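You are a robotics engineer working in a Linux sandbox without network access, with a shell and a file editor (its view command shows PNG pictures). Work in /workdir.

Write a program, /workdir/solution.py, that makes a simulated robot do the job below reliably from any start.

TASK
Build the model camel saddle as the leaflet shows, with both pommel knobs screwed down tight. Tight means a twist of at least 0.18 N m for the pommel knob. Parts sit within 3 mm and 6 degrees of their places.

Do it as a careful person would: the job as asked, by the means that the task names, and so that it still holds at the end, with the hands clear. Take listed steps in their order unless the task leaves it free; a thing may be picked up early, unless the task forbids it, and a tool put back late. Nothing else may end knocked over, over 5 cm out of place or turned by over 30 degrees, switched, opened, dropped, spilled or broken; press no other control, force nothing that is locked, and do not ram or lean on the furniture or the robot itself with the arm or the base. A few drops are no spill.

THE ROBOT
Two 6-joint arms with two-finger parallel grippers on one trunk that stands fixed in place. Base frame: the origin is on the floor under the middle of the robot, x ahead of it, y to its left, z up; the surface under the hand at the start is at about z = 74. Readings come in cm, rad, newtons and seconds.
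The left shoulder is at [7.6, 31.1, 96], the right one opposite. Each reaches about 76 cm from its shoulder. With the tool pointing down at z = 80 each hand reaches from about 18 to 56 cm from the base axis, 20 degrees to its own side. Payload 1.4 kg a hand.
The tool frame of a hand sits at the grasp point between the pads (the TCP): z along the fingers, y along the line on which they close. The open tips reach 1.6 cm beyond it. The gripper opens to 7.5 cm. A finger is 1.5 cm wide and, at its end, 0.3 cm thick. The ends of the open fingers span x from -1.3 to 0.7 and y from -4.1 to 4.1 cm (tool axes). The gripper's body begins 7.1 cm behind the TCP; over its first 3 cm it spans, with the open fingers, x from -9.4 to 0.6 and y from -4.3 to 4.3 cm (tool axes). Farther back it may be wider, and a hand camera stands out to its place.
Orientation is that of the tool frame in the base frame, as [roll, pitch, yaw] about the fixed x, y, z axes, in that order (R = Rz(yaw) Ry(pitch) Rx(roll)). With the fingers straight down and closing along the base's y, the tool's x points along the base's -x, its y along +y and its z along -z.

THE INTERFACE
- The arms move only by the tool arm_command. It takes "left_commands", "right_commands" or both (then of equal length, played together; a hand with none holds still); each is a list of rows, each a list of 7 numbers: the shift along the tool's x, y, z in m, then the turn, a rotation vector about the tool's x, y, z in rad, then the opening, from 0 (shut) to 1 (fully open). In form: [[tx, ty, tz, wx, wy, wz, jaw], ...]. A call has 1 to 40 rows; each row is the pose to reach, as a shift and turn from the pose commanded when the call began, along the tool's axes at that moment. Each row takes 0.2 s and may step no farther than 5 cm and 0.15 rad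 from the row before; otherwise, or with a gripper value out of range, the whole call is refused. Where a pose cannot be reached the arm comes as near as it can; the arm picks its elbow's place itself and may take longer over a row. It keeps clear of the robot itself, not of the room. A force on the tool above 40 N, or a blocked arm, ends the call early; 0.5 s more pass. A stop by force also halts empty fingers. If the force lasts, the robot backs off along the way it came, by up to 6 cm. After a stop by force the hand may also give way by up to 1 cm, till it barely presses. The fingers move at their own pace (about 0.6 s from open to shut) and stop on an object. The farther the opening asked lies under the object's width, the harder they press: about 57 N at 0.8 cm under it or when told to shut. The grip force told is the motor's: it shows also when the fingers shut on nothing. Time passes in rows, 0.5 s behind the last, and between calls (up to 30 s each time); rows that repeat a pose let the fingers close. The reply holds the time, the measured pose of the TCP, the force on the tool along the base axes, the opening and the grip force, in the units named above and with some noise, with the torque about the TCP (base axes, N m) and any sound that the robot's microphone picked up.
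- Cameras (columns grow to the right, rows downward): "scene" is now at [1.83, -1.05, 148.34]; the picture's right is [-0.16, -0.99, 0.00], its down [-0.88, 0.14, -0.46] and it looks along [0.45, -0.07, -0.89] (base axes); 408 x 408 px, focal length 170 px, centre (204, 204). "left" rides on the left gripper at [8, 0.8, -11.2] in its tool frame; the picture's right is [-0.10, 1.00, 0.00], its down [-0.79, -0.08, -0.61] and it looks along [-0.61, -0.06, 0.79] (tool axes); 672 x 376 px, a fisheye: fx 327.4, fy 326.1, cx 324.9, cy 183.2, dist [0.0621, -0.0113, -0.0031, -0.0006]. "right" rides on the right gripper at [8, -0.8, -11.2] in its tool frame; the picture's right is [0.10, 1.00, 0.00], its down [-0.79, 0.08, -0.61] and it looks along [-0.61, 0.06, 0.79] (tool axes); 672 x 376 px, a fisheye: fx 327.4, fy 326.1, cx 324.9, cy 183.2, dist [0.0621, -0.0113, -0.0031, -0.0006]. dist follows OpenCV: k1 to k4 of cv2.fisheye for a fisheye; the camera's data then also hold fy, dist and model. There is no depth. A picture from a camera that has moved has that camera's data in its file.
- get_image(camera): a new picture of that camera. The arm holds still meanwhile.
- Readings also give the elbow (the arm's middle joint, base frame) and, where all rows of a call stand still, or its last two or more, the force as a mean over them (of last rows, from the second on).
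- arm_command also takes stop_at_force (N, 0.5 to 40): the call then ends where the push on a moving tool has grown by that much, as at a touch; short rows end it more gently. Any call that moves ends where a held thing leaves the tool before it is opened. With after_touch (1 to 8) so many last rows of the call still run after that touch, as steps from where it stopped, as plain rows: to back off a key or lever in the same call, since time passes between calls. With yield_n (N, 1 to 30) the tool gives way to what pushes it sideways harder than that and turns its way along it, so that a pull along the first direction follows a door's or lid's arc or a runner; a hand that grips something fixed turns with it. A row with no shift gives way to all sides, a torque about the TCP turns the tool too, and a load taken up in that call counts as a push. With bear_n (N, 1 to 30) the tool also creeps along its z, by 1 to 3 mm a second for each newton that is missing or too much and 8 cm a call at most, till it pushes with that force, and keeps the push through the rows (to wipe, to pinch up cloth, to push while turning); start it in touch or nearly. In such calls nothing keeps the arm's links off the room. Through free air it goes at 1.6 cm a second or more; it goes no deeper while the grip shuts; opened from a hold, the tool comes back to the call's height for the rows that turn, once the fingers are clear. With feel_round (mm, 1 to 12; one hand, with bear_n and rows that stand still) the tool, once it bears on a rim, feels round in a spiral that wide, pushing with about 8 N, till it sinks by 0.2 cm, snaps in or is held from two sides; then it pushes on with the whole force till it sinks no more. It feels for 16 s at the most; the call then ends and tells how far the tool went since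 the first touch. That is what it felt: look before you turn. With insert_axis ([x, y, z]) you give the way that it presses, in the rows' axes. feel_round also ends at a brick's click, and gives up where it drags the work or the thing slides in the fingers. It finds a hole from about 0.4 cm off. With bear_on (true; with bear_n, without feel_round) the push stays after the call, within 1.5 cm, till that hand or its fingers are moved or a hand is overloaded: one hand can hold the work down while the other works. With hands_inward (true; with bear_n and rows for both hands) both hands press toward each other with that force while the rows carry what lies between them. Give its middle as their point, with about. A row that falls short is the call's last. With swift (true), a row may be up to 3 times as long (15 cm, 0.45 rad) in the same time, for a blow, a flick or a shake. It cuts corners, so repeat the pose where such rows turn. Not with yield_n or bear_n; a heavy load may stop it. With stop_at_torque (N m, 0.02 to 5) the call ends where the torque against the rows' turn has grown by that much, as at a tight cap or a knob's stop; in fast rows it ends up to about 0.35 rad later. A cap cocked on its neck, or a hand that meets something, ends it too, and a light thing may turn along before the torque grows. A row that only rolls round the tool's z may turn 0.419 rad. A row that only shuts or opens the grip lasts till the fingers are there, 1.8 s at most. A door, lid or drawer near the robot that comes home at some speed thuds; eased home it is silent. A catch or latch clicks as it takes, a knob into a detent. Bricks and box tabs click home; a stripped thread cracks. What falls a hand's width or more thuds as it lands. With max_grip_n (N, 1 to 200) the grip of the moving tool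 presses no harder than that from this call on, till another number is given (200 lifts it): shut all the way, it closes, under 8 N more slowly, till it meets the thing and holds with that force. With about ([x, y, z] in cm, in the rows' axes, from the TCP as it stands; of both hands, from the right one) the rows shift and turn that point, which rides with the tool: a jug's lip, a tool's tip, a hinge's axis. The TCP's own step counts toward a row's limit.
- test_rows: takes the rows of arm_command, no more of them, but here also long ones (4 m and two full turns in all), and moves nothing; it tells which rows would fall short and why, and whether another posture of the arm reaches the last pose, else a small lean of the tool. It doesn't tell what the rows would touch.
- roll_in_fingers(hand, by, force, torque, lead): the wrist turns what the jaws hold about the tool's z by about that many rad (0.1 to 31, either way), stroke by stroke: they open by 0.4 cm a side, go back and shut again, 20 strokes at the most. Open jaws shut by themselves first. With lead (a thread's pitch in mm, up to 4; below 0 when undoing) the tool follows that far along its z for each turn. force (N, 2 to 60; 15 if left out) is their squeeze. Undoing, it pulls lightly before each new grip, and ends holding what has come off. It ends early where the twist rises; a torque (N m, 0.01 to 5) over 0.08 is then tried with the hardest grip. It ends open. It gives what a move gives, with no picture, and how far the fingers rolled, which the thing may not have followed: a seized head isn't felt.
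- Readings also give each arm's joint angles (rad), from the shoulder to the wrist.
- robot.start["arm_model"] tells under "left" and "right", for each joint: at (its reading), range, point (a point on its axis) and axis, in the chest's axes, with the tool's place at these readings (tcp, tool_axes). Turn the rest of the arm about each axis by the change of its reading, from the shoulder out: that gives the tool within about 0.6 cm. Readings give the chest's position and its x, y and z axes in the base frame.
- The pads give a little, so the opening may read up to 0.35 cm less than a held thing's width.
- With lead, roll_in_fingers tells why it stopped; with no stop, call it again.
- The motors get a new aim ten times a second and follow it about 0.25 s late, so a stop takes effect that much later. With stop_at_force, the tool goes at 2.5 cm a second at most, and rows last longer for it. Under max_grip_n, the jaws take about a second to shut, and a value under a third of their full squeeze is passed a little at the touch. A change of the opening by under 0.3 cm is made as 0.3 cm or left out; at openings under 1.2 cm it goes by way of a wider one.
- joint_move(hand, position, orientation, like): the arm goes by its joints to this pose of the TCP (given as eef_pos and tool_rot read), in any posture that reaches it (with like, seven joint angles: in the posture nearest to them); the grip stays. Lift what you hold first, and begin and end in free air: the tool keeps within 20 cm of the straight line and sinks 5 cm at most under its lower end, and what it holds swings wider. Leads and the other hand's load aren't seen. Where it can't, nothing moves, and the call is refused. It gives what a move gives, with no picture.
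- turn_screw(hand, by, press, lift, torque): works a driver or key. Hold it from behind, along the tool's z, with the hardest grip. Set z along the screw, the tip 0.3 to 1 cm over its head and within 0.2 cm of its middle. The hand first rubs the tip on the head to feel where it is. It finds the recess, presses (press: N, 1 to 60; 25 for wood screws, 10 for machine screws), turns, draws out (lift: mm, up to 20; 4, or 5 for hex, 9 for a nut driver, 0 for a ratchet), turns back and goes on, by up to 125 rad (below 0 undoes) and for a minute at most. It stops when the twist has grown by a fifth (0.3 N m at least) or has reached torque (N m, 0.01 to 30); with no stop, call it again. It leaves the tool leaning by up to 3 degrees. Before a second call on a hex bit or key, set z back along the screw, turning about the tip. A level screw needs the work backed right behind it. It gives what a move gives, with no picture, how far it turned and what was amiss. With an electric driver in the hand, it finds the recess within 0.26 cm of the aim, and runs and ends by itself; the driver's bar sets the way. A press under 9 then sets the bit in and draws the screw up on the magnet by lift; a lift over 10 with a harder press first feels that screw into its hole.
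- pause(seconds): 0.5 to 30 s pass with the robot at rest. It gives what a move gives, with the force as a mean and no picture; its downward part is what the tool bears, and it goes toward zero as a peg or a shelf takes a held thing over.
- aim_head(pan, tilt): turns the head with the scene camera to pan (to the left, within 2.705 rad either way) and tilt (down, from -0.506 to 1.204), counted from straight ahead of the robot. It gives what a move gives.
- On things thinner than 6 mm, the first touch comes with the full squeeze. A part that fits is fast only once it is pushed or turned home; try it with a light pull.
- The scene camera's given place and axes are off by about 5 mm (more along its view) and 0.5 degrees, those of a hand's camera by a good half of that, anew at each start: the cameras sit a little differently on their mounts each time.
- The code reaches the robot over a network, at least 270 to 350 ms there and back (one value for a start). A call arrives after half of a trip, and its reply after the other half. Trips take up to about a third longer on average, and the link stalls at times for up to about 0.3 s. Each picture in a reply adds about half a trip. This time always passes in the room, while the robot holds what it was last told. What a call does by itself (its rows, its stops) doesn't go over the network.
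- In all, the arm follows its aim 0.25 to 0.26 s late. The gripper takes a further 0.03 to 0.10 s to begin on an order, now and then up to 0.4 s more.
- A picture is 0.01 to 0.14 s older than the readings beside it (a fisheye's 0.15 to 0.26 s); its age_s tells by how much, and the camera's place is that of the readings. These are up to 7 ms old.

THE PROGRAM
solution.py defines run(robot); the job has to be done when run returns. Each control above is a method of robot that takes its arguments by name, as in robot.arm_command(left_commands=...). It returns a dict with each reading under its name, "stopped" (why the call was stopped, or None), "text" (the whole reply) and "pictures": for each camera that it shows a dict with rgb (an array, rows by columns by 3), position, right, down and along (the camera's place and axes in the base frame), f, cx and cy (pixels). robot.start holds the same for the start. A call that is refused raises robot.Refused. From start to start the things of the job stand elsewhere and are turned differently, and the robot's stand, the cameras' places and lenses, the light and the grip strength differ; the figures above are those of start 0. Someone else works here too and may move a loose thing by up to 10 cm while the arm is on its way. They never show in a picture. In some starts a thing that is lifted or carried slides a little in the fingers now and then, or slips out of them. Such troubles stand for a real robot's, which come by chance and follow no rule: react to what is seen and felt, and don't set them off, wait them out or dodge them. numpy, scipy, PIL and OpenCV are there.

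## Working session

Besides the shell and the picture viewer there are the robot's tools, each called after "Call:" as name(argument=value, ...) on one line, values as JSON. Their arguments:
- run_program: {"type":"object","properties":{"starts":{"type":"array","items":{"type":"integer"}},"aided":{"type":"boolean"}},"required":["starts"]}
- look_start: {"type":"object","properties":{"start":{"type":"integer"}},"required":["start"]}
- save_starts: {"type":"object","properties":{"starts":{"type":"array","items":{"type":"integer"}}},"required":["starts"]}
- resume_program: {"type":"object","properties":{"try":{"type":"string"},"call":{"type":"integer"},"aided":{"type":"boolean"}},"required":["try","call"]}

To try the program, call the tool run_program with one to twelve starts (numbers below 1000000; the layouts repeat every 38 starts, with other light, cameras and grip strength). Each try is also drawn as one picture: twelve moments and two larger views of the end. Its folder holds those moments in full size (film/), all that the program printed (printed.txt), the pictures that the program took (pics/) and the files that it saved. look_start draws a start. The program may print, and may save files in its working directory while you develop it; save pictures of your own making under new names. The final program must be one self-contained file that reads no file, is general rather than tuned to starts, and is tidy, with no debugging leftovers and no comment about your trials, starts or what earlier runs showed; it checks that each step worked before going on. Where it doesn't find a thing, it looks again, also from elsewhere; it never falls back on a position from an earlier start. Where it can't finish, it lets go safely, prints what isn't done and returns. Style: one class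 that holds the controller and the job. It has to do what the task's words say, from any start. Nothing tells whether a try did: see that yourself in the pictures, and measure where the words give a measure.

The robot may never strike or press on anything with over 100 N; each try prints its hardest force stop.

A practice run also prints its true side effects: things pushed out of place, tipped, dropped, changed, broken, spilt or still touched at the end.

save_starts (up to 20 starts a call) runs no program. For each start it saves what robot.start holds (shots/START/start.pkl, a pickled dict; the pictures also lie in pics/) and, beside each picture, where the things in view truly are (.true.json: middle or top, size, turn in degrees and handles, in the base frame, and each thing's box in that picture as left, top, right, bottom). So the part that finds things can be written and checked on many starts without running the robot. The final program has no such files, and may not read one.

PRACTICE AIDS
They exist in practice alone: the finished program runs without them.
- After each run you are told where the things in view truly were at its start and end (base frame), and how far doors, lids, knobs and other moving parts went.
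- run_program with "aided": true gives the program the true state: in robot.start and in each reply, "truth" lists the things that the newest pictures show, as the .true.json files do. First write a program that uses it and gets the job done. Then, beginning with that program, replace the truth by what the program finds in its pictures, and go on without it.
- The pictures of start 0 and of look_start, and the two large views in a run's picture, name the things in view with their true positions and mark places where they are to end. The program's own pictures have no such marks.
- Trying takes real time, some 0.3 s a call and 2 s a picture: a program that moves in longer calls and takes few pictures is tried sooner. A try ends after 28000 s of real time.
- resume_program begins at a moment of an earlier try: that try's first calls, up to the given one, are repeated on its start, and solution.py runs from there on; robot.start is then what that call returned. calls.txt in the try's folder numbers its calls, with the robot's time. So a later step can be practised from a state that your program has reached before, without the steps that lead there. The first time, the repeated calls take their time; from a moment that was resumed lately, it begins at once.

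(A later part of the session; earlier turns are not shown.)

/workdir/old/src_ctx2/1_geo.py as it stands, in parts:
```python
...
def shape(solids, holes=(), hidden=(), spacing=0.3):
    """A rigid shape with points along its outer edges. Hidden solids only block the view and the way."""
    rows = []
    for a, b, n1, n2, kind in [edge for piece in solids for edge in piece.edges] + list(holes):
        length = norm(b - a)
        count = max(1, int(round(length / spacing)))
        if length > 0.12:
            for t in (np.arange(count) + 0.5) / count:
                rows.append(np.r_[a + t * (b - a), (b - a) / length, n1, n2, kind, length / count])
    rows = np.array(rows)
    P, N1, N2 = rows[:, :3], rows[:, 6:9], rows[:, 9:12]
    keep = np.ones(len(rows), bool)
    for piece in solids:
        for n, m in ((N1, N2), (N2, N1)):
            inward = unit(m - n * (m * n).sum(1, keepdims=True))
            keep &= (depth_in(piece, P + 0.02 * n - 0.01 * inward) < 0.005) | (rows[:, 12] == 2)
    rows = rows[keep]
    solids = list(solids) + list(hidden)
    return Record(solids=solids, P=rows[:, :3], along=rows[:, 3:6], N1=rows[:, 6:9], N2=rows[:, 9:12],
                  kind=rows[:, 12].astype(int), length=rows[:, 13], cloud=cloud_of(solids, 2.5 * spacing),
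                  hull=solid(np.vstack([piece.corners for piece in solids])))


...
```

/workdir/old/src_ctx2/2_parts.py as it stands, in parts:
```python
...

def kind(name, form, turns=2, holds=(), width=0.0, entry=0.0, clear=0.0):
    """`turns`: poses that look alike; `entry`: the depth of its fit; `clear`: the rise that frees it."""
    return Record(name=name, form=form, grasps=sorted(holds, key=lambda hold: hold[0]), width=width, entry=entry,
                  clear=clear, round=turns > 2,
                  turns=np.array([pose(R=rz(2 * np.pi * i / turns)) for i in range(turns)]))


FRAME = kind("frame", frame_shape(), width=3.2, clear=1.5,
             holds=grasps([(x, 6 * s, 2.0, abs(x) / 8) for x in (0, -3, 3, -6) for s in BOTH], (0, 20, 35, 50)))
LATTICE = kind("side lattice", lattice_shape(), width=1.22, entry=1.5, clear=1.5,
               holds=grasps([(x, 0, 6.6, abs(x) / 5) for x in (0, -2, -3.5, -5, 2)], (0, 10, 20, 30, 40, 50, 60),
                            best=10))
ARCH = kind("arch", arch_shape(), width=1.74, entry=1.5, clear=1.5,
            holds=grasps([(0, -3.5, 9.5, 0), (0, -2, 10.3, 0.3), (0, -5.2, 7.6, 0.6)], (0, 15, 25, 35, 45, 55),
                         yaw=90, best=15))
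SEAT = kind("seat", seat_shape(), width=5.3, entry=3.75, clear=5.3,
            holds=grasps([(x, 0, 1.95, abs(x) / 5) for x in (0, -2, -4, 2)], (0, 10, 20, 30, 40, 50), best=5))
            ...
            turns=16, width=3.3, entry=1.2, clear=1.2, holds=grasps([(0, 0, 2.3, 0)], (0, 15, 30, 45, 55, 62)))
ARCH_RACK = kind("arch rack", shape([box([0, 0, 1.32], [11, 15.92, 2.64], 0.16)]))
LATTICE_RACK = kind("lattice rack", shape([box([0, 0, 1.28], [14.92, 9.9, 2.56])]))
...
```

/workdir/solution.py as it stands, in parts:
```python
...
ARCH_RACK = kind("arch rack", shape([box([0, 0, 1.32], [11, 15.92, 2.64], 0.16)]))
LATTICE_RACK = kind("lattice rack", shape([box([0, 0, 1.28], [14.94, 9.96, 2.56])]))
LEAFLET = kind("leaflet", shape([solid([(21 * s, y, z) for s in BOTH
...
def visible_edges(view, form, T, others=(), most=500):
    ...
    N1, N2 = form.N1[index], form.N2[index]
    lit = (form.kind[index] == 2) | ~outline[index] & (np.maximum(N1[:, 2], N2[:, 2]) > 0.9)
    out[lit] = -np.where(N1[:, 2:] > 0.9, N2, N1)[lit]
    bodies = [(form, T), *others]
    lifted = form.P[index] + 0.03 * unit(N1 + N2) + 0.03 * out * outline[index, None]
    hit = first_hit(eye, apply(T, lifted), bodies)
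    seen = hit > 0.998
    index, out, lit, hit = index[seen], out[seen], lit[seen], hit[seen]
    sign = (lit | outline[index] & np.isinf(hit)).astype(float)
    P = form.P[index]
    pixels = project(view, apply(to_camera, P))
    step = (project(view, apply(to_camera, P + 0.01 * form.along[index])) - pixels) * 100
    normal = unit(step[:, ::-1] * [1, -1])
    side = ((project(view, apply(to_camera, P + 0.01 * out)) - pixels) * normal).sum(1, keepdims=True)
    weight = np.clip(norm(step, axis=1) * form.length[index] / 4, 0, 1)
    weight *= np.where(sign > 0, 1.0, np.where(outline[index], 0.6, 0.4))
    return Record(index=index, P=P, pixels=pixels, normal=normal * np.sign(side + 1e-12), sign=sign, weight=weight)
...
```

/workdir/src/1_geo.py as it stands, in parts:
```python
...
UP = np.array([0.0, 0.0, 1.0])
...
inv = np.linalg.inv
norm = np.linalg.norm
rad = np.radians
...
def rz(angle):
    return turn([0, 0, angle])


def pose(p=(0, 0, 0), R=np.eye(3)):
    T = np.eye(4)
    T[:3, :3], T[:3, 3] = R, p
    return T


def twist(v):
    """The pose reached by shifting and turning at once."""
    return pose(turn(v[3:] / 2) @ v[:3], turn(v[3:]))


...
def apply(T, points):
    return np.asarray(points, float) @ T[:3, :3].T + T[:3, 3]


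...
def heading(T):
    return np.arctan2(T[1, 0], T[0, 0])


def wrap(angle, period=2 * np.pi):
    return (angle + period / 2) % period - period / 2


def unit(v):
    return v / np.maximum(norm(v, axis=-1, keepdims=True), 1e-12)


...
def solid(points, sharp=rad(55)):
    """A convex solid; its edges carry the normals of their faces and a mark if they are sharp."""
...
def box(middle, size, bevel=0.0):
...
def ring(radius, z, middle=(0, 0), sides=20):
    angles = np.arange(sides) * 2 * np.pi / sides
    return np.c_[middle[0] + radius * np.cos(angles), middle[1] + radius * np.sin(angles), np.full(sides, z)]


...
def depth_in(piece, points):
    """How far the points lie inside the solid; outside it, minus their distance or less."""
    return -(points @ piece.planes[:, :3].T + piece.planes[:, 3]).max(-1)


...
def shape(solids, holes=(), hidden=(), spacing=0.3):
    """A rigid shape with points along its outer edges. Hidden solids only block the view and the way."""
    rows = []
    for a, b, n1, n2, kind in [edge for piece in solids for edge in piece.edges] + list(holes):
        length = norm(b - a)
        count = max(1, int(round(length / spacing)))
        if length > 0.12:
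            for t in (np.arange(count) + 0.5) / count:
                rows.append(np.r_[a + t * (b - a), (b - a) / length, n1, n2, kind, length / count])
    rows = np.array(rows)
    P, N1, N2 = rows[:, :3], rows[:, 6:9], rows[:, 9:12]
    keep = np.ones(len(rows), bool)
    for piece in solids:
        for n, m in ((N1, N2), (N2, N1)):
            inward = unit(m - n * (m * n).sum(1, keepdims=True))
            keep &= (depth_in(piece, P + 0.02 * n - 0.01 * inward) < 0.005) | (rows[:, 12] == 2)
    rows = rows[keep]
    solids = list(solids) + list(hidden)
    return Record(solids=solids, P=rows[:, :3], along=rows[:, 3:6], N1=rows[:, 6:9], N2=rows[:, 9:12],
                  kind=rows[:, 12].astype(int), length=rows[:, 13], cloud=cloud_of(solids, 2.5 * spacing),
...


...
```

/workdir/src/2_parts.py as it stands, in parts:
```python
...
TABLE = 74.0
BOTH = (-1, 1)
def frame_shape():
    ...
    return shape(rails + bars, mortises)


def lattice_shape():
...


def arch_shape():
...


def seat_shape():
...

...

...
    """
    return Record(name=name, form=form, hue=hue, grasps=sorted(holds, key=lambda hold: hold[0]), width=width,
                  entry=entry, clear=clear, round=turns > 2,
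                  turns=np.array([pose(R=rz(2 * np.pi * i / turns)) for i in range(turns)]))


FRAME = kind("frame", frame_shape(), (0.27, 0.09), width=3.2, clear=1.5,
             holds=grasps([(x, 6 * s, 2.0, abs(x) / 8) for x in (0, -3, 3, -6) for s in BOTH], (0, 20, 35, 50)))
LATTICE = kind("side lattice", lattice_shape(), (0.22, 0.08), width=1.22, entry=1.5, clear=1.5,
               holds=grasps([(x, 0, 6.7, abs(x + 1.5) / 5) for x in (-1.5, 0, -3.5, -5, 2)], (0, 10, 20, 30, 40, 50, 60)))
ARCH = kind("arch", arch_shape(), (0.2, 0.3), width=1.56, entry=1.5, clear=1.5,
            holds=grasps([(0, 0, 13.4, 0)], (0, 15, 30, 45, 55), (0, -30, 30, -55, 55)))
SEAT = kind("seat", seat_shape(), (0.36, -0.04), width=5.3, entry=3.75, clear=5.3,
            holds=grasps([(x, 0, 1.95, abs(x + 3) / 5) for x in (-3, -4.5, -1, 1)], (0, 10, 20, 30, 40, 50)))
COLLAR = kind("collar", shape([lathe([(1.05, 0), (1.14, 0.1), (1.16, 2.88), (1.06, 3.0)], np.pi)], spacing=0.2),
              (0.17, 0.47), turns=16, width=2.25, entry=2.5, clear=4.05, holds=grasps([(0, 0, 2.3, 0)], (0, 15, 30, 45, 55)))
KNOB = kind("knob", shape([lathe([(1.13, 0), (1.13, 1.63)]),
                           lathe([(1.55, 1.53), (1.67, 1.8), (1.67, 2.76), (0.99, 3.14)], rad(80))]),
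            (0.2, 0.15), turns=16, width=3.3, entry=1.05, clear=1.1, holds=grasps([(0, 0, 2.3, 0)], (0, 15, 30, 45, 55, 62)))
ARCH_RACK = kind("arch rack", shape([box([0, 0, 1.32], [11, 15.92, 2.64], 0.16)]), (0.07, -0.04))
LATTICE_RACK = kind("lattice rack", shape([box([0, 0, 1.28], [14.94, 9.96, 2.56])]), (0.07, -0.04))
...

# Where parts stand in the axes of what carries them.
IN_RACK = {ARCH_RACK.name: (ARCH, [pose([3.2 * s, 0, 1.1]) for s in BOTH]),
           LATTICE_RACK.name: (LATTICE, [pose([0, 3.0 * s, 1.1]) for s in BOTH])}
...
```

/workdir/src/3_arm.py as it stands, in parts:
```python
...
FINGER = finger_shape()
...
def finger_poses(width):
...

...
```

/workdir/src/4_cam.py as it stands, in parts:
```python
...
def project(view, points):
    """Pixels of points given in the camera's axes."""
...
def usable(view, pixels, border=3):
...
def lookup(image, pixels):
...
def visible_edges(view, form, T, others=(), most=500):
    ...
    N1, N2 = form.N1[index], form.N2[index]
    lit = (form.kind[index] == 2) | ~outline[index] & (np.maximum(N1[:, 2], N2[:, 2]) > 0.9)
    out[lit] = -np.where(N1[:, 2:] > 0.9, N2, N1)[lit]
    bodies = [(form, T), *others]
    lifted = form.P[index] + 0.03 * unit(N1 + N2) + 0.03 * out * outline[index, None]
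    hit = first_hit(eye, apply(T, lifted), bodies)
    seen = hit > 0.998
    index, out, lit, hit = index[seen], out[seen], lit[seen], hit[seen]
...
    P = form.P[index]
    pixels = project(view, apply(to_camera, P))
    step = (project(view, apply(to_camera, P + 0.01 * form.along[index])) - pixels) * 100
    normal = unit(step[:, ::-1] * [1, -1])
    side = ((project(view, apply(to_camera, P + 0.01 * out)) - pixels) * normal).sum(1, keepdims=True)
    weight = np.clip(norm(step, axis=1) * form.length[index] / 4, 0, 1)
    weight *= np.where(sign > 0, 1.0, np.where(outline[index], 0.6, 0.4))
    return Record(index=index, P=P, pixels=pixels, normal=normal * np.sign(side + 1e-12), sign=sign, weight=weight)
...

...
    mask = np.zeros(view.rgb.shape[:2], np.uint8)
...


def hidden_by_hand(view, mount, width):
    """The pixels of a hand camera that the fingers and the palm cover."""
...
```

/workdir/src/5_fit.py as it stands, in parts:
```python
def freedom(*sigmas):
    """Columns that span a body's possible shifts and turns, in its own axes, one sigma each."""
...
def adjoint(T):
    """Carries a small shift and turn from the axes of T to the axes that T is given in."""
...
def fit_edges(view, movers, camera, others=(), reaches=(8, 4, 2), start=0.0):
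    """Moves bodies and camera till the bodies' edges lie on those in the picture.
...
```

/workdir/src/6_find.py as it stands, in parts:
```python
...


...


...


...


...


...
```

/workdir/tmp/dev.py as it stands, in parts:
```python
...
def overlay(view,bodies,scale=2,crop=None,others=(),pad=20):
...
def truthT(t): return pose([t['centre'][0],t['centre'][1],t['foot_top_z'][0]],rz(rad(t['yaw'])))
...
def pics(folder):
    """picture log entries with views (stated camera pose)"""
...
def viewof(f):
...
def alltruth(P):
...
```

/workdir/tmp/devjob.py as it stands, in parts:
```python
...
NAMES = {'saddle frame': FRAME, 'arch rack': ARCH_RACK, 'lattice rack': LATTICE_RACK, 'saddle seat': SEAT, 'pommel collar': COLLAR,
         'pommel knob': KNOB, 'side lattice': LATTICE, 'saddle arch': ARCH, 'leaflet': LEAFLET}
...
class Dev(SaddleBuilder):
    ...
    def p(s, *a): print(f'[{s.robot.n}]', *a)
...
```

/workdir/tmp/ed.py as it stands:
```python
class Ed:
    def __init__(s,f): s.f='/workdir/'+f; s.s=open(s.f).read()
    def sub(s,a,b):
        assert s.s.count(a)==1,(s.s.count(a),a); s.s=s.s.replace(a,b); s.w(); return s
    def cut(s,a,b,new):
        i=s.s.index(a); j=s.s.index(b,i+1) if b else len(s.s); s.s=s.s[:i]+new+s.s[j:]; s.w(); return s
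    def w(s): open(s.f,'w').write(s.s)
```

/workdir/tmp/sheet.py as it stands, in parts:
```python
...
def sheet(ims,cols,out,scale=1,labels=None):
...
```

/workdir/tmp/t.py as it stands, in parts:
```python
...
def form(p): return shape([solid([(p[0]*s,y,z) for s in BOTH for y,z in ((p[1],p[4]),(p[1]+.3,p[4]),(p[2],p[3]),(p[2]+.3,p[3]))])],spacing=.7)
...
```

View /workdir/tmp/v.png

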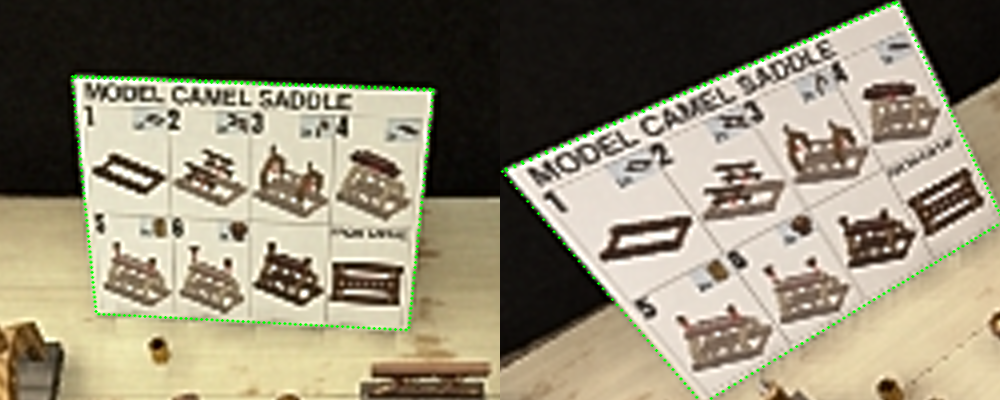

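```bash
cd /workdir && python3 - <<'E'
exec(open('tmp/ed.py').read())
e=Ed('src/2_parts.py')
e.sub('''def kind(name, form, turns=2, holds=(), width=0.0, entry=0.0, clear=0.0):
    """`turns`: poses that look alike; `entry`: the depth of its fit; `clear`: the rise that frees it."""
    return Record(name=name, form=form, grasps''','''def kind(name, form, hue, turns=2, holds=(), width=0.0, entry=0.0, clear=0.0):
    """A kind of thing.

    `hue`: how red and how yellow it is (None for white); `turns`: the count of its poses that look alike;
    `width`: the jaws' opening on it; `entry`: the depth of its fit; `clear`: the rise that frees it.
    """
    return Record(name=name, form=form, hue=hue, grasps''')
e.sub('sorted(holds, key=lambda hold: hold[0]), width=width, entry=entry,\n                  clear=clear,','sorted(holds, key=lambda hold: hold[0]), width=width,\n                  entry=entry, clear=clear,')
e.sub('frame_shape(), width','frame_shape(), (0.27, 0.09), width').sub('lattice_shape(), width','lattice_shape(), (0.22, 0.08), width').sub('arch_shape(), width','arch_shape(), (0.2, 0.3), width').sub('seat_shape(), width','seat_shape(), (0.36, -0.04), width')
e.sub('spacing=0.2),\n              turns=16','spacing=0.2),\n              (0.17, 0.47), turns=16').sub('rad(80))]),\n            turns=16','rad(80))]),\n            (0.2, 0.15), turns=16')
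e.sub('[11, 15.92, 2.64], 0.16)]))','[11, 15.92, 2.64], 0.16)]), (0.07, -0.04))').sub('[14.94, 9.96, 2.56])]))','[14.94, 9.96, 2.56])]), (0.07, -0.04))')
e.cut('LEAFLET = kind(','\n# Where parts','''LEAFLET = kind("leaflet", shape([solid([(21.05 * s, y + t, z) for s in BOTH for t in (0, 0.3)
                                        for y, z in ((-9.5, 0.5), (5.25, 26.55))])], spacing=0.7), None, turns=1)
LEAFLET.form.dark = False
''')
Ed('src/1_geo.py').sub("hull=solid(np.vstack([piece.corners for piece in solids])))","hull=solid(np.vstack([piece.corners for piece in solids])), dark=True)")
e=Ed('src/4_cam.py')
e.sub("sign = (lit | outline[index] & np.isinf(hit)).astype(float)","sign = (lit | outline[index] & np.isinf(hit) & form.dark).astype(float)")
e.cut("def hidden_by_hand(",None,'''def covered(view, pieces, margin):
    """The pixels that show one of the (solid, pose in the camera's axes) or lie within the margin of one."""
    mask = np.zeros(view.rgb.shape[:2], np.uint8)
    for piece, T in pieces:
        points = apply(T, np.vstack([np.linspace(a, b, 6) for a, b, *_ in piece.edges]))
        points = points[points[:, 2] > 0.5]
        if len(points):
            cv2.fillConvexPoly(mask, cv2.convexHull(np.int32(project(view, points) + 0.5)), 1)
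    return cv2.dilate(mask, np.ones((2 * margin + 1,) * 2, np.uint8)) > 0


def hidden_by_hand(view, mount, width):
    """The pixels of a hand camera that the fingers and the palm cover."""
    back = inv(mount)
    pieces = [(piece, back @ T) for piece in FINGER.solids for T in finger_poses(width)]
    pieces += [(box([-4, 0, -7.9], [11.2, width + 3.6, 1.4]), back), (box([-4, 0, -9.2], [10, 7, 2.8]), back)]
    return covered(view, pieces, 3)
''')
open('src/6_find.py','w').write('''# ---------------------------------------------------------------- finding things


def table_grid(step, xs=(14, 86), ys=(-62, 62)):
    return np.stack(np.meshgrid(np.arange(*xs, step), np.arange(*ys, step), TABLE), -1).reshape(-1, 3)


def pixels_of(view, points):
    return project(view, apply(inv(view.T), points))


def tint_of(view):
    """How dark, how red and how yellow each pixel is beside the table."""
    pixels = pixels_of(view, table_grid(1, (22, 66), (-44, 44)))
    samples = np.vstack([lookup(view.colours, pixels[usable(view, pixels)]), view.colours[::60, ::60].reshape(-1, 3)])
    brightness = samples.sum(1)
    table = np.median(samples[brightness >= np.percentile(brightness, 55)], 0)
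    red, green, blue = np.moveaxis(np.log((view.colours + 12) / (table + 12)), -1, 0).astype(np.float32)
    return -blue, red - green, green - blue


def likeness(tint, hue):
    """How much each pixel looks like a thing of that hue, from 0 to 1."""
    dark, red, yellow = tint
    if hue is None:
        return np.clip((0.5 - dark) * 5, 0, 1) * np.clip(-yellow * 15 - 0.3, 0, 1)
    depth = np.maximum(dark, 0.4)
    miss = np.hypot(red / depth - hue[0], yellow / depth - hue[1]) / 0.12
    return np.clip((dark - 0.25) * 4, 0, 1) * (0.25 + 0.75 * np.exp(-0.5 * miss ** 2))


def find_table(view):
    """An upright prism on the table's outline: the hull of the largest patch of its colour."""
    points = table_grid(1, (5, 125), (-90, 90))
    pixels = pixels_of(view, points)
    dark, red, yellow = lookup(np.dstack(tint_of(view)), pixels).T
    plain = usable(view, pixels) & (dark < 0.5) & (np.abs(red) < 0.09) & (np.abs(yellow - 0.04) < 0.1)
    plain = cv2.morphologyEx(np.uint8(plain).reshape(180, 120), cv2.MORPH_OPEN, np.ones((3, 3), np.uint8))
    patches = cv2.connectedComponents(plain)[1].ravel()
    if not patches.any():
        raise RuntimeError("the table is not in view")
    top = points[patches == np.bincount(patches)[1:].argmax() + 1]
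    return solid(np.vstack([top - 99 * UP, top + 99 * UP]))


def find(view, parts, spots, others):
    """The best pose of the (kind, local pose) parts on one of the spots of the table, or None.

    Colours propose poses; each is then fitted to the picture's edges and has to stand that test.
    """
    main = parts[0][0]
    spots = spots[usable(view, pixels_of(view, spots + 1.5 * UP), -30)]
    if not len(spots):
        return None
    tint = tint_of(view)
    known = covered(view, [(piece, inv(view.T) @ T) for form, T in others for piece in form.solids], 1)
    if view.blind is not None:
        known |= view.blind
    maps, samples = [], []
    for sort, local in parts:
        image = np.where(known, 0.2, likeness(tint, sort.hue)).astype(np.float32)
        image[[0, -1]] = image[:, [0, -1]] = 0.2
        cloud = sort.form.cloud[sort.form.cloud[:, 2] > 0.9]
        maps.append(cv2.GaussianBlur(image, (0, 0), 0.7))
        samples.append(apply(local, cloud[np.linspace(0, len(cloud) - 1, 120 // (len(parts) + 1)).astype(int)]))

    def colour(T, shifts):
        return np.mean([lookup(image, pixels_of(view, apply(T, points) + shifts[:, None])).mean(1)
                        for image, points in zip(maps, samples)], 0)

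    angles = [0.0] if main.round else rad(np.arange(0, 360, 10))
    scores = np.array([colour(pose(R=rz(angle)), spots) for angle in angles])
    span = freedom(1, 1, 0, 0, 0, 0 if main.round else 0.1)
    best, best_grade = None, 0.0
    for _ in range(8):
        i, j = np.unravel_index(scores.argmax(), scores.shape)
        if scores[i, j] < 0.3:
            break
        scores[np.ix_(np.abs(wrap(np.array(angles) - angles[i])) < 0.3, norm(spots - spots[j], axis=1) < 2.5)] = 0
        T = pose(spots[j], rz(angles[i]))
        reach = int(np.clip(1.5 * view.focal[0] / norm(view.T[:3, 3] - spots[j]), 4, 16))
        movers = [(sort.form, T @ local, adjoint(inv(local)) @ span) for sort, local in parts]
        fit = fit_edges(view, movers, 0 * span, others, (reach, reach * 2 // 3, 3, 2))
        T = T @ twist(span @ fit.state)
        match = colour(T, np.zeros((1, 3)))[0]
        grade = fit.share + fit.worst + match
        if fit.amount > (8 if main.round else 15) and fit.share > 0.5 and fit.worst > 0.4 and match > 0.4:
            if grade > best_grade:
                best, best_grade = T, grade
        LOG.append((main.name, T, fit.share, fit.worst, match, fit.amount))
    return best
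''')
E
cat > tmp/ft.py <<'E'
exec(open('/workdir/tmp/dev.py').read())
GROUPS=[[(LEAFLET,np.eye(4))],[(FRAME,np.eye(4))]]+[[(r,np.eye(4))]+[(IN_RACK[r.name][0],T) for T in IN_RACK[r.name][1]] for r in (ARCH_RACK,LATTICE_RACK)]+[[(SEAT,np.eye(4))]]
def test(v,tr,name):
    global LOG
    t0=time.time();tab=find_table(v);g=table_grid(1.5,(14,100));g=g[depth_in(tab,g)>1];others=[];o=name
    for parts in GROUPS:
        LOG=[];k=parts[0][0];T=find(v,parts,g,others);c=[truthT(t) for t in tr if NAMES.get(t['name']) is k]
        near=lambda T:c and norm((T-c[0])[:3,3])<3 and abs(wrap(heading(T)-heading(c[0]),2*np.pi/len(k.turns)))<.15
        good=max([l for l in LOG if near(l[1])],key=lambda l:sum(l[2:5]),default=None);bad=max([l for l in LOG if not near(l[1])],key=lambda l:sum(l[2:5]),default=None)
        f=lambda l:'/'.join(f'{x*100:.0f}' for x in l[2:5]) if l else '-'
        o+=f" |{'NONE' if T is None else ('?' if not c else '%.1f'%norm((T-c[0])[:3,3]) if near(T) else 'WRONG')} {f(good)} {f(bad)}"
        if T is not None: others+=[(s.form,T@l) for s,l in parts]
    print(o,f'{time.time()-t0:.0f}s',flush=True);return tab,others
if __name__=='__main__':
  ims=[]
  for d in sorted(glob.glob('runs/008*')):
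    L,P=pics(d);e=[p for p in P if p['cam']=='scene'][0];v=viewof(e['file']);tab,B=test(v,alltruth(P),d[14:])
    c=tab.corners[tab.corners[:,2]>0]*[1,1,0]+[0,0,TABLE];cv2.polylines(v.rgb,[cv2.convexHull(np.int32(pixels_of(v,c)))],True,(255,0,255));ims.append(overlay(v,B,1).crop((0,100,408,310)))
  sheet(ims,4,'tmp/v.png',1,['']*12)
E
python3 tmp/ft.py
```

```text
1 |WRONG - 49/48/74 |0.6 91/91/53 28/20/49 |0.4 83/80/63 53/51/49 |0.7 74/71/69 10/9/65 |1.1 66/56/46 35/32/45 3s
10 |WRONG - 61/48/77 |1.0 87/83/61 24/20/55 |1.3 80/80/60 47/30/51 |NONE - 26/23/70 |NONE - 39/39/53 3s
11 |WRONG - 59/55/74 |NONE - 24/23/56 |1.0 90/89/65 47/45/58 |NONE - 27/17/69 |1.4 84/72/46 28/27/48 3s
13 |1.5 70/65/77 65/47/79 |1.4 93/93/64 30/28/58 |1.5 86/85/64 58/30/47 |1.9 71/70/70 50/44/54 |1.7 71/70/51 57/55/43 3s
2 |WRONG - 60/46/82 |0.1 92/91/56 21/20/52 |0.5 85/82/60 59/53/58 |NONE - 35/20/72 |0.2 67/65/47 29/27/47 3s
3 |1.2 64/58/77 56/51/83 |1.0 89/88/63 17/15/51 |1.2 83/82/66 46/43/55 |1.0 72/70/73 27/14/72 |0.7 66/63/47 30/29/51 3s
4 |NONE - 47/46/73 |1.3 88/87/69 23/18/55 |1.5 82/80/69 42/36/58 |1.6 69/61/75 46/38/66 |1.2 66/65/50 48/30/44 3s
5 |0.5 74/66/70 51/51/70 |0.6 91/88/59 17/16/50 |0.7 88/86/61 65/61/59 |NONE 62/37/58 48/33/54 |WRONG - 61/43/45 2s
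6 |NONE - 23/21/54 |NONE - 25/20/39 |NONE - 27/26/28 |WRONG - 53/53/58 |0.6 75/69/48 48/27/43 1s
7 |WRONG - 62/54/77 |0.3 90/89/62 18/17/54 |0.3 87/85/65 39/37/57 |NONE - 22/21/61 |NONE 51/25/49 54/34/43 3s
8 |NONE - 42/38/74 |0.4 87/86/67 22/19/49 |0.7 79/78/67 43/43/59 |0.1 66/58/76 41/35/67 |0.2 62/57/52 29/26/51 3s
9 |NONE - 47/46/74 |0.6 93/91/59 54/26/45 |0.5 90/88/63 47/46/53 |0.6 80/78/70 13/11/68 |0.5 84/77/48 58/40/43 3s
```

View /workdir/tmp/v.png

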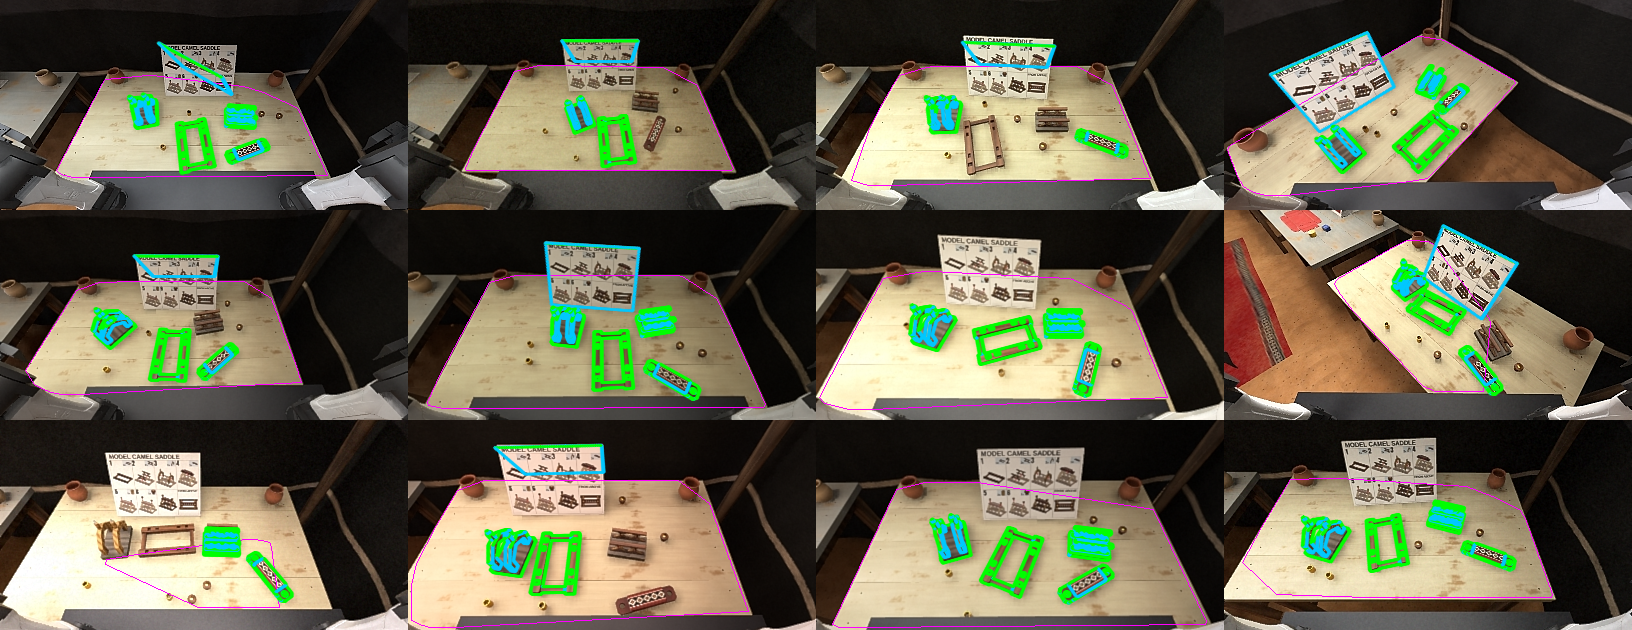

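```bash
cd /workdir && python3 - <<'E'
exec(open('tmp/ed.py').read())
e=Ed('src/6_find.py')
e.sub("(dark < 0.5) & (np.abs(red) < 0.09) & (np.abs(yellow - 0.04) < 0.1)","(dark < 0.75) & (red < 0.17) & (np.abs(yellow) < 0.25)")
e.cut("def find(view, parts",None,'''def colour_test(view, parts, others):
    """A function that tells, for shifts of a pose of the (kind, local pose) parts, how well the picture's colours fit.

    It returns the likeness within the parts' outline and the likeness just outside it.
    """
    tint = tint_of(view)
    known = covered(view, [(piece, inv(view.T) @ T) for form, T in others for piece in form.solids], 1)
    known |= ~usable(view, np.moveaxis(np.indices(view.size).T, 0, 0), 0)
    maps, samples = [], []
    for sort, local in parts:
        cloud = sort.form.cloud[sort.form.cloud[:, 2] > 0.9]
        maps.append(cv2.GaussianBlur(np.where(known, 0.2, likeness(tint, sort.hue)).astype(np.float32), (0, 0), 0.7))
        samples.append(apply(local, cloud[np.linspace(0, len(cloud) - 1, 100 // (len(parts) + 1)).astype(int)]))
    corners = np.vstack([apply(local, sort.form.hull.corners) for sort, local in parts])
    corners = corners[np.unique((corners @ unit(box([0, 0, 0], [2, 2, 2], 1).corners + 0.01).T).argmax(0))]
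    directions = ring(1, 0, sides=12)[:, :2]
    anything = np.max(maps, 0)

    def test(T, shifts):
        inside = np.mean([lookup(image, pixels_of(view, apply(T, points) + shifts[:, None])).mean(1)
                          for image, points in zip(maps, samples)], 0)
        pixels = pixels_of(view, apply(T, corners) + shifts[:, None])
        margin = 1 + 0.8 * view.focal[0] / norm(T[:3, 3] + shifts - view.T[:3, 3], axis=1)
        rim = np.take_along_axis(pixels, (pixels @ directions.T).argmax(1)[..., None], 1) + margin[:, None, None] * directions
        rim = np.hstack([rim + share * (np.roll(rim, 1, 1) - rim) for share in (0.25, 0.75)])
        return inside, lookup(anything, rim).mean(1)

    return test


def find(view, parts, spots, others):
    """The best pose of the (kind, local pose) parts on one of the spots of the table, or None.

    Colours propose poses; each is then fitted to the picture's edges and has to stand that test.
    """
    main = parts[0][0]
    spots = spots[usable(view, pixels_of(view, spots + 1.5 * UP), -30)]
    if not len(spots):
        return None
    test = colour_test(view, parts, others)
    even = main is not LEAFLET and norm(sum(local[:2, 3] for _, local in parts)) < 2
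    period = np.pi if even else 2 * np.pi
    angles = np.zeros(1) if main.round else np.arange(0, period - 0.01, rad(10))
    scores = np.array([np.subtract(*test(pose(R=rz(angle)), spots)) for angle in angles])
    span = freedom(1, 1, 0, 0, 0, 0 if main.round else 0.1)
    best, best_grade = None, 0.0
    for _ in range(8):
        i, j = np.unravel_index(scores.argmax(), scores.shape)
        if scores[i, j] < 0.15:
            break
        scores[np.ix_(np.abs(wrap(angles - angles[i], period)) < 0.2, norm(spots - spots[j], axis=1) < 2)] = 0
        T = pose(spots[j], rz(angles[i]))
        reach = int(np.clip(1.5 * view.focal[0] / norm(view.T[:3, 3] - spots[j]), 4, 16))
        movers = [(sort.form, T @ local, adjoint(inv(local)) @ span) for sort, local in parts]
        fit = fit_edges(view, movers, 0 * span, others, (reach, reach * 2 // 3, 3, 2))
        T = T @ twist(span @ fit.state)
        match = np.subtract(*test(T, np.zeros((1, 3))))[0]
        grade = fit.share + fit.worst + match
        if fit.amount > (8 if main.round else 15) and fit.share > 0.5 and fit.worst > 0.4 and match > 0.3:
            if grade > best_grade:
                best, best_grade = T, grade
        LOG.append((main.name, T, fit.share, fit.worst, match, fit.amount))
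    return best
''')
e.sub("np.moveaxis(np.indices(view.size).T, 0, 0)","np.indices(view.size).T")
E
python3 tmp/ft.py
```

```text
1 |NONE - 43/42/46 |0.6 91/91/53 59/33/38 |0.4 85/83/58 53/51/41 |0.7 74/70/55 56/53/50 |0.8 73/73/42 35/33/27 3s
10 |0.7 67/58/65 44/42/53 |1.0 87/83/64 54/23/41 |1.1 81/81/46 46/39/41 |1.2 70/69/52 48/37/57 |1.0 82/65/42 35/32/22 3s
11 |0.9 74/68/69 47/34/59 |0.9 92/89/49 46/38/34 |1.0 90/89/58 46/41/45 |1.3 77/61/51 55/47/49 |1.4 83/72/35 45/42/33 3s
13 |1.5 70/65/73 34/32/59 |1.4 93/93/63 41/35/41 |1.5 86/85/49 46/37/42 |1.9 71/69/67 60/60/60 |1.8 66/66/44 56/51/29 3s
2 |0.9 67/60/57 45/45/59 |0.1 92/91/59 58/30/34 |0.5 85/82/56 43/42/44 |0.4 72/72/58 51/45/52 |0.2 67/65/41 46/43/23 3s
3 |1.2 64/58/74 38/38/65 |1.0 89/88/67 16/16/34 |1.2 83/83/56 46/43/46 |1.0 72/70/67 48/42/62 |0.7 66/63/34 30/29/25 3s
4 |1.5 61/57/72 43/40/52 |1.3 88/87/68 54/18/40 |1.5 82/80/62 44/40/46 |1.6 69/61/56 46/38/49 |1.2 66/65/47 42/39/30 3s
5 |0.5 74/66/67 57/45/59 |0.6 91/89/48 57/27/29 |0.6 87/85/53 57/52/44 |0.7 80/80/40 48/38/37 |WRONG 63/45/29 59/44/32 3s
6 |WRONG - 60/59/57 |0.8 87/87/53 35/31/36 |0.7 81/79/54 40/39/35 |0.8 72/72/55 45/37/48 |0.6 75/69/44 53/34/28 3s
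7 |0.8 65/57/65 39/39/61 |0.3 90/89/55 27/27/35 |0.3 87/85/56 40/36/35 |0.4 73/71/48 52/52/51 |0.4 77/74/38 45/37/23 3s
8 |1.5 55/51/55 52/40/55 |0.4 87/86/66 52/23/42 |0.7 79/78/59 43/43/51 |0.1 66/58/54 47/37/56 |0.1 64/61/46 29/27/29 3s
9 |1.3 72/64/59 45/44/59 |0.6 93/91/64 44/39/43 |0.5 90/87/59 46/44/44 |0.6 82/78/53 46/36/52 |0.5 84/78/40 52/49/19 3s
```

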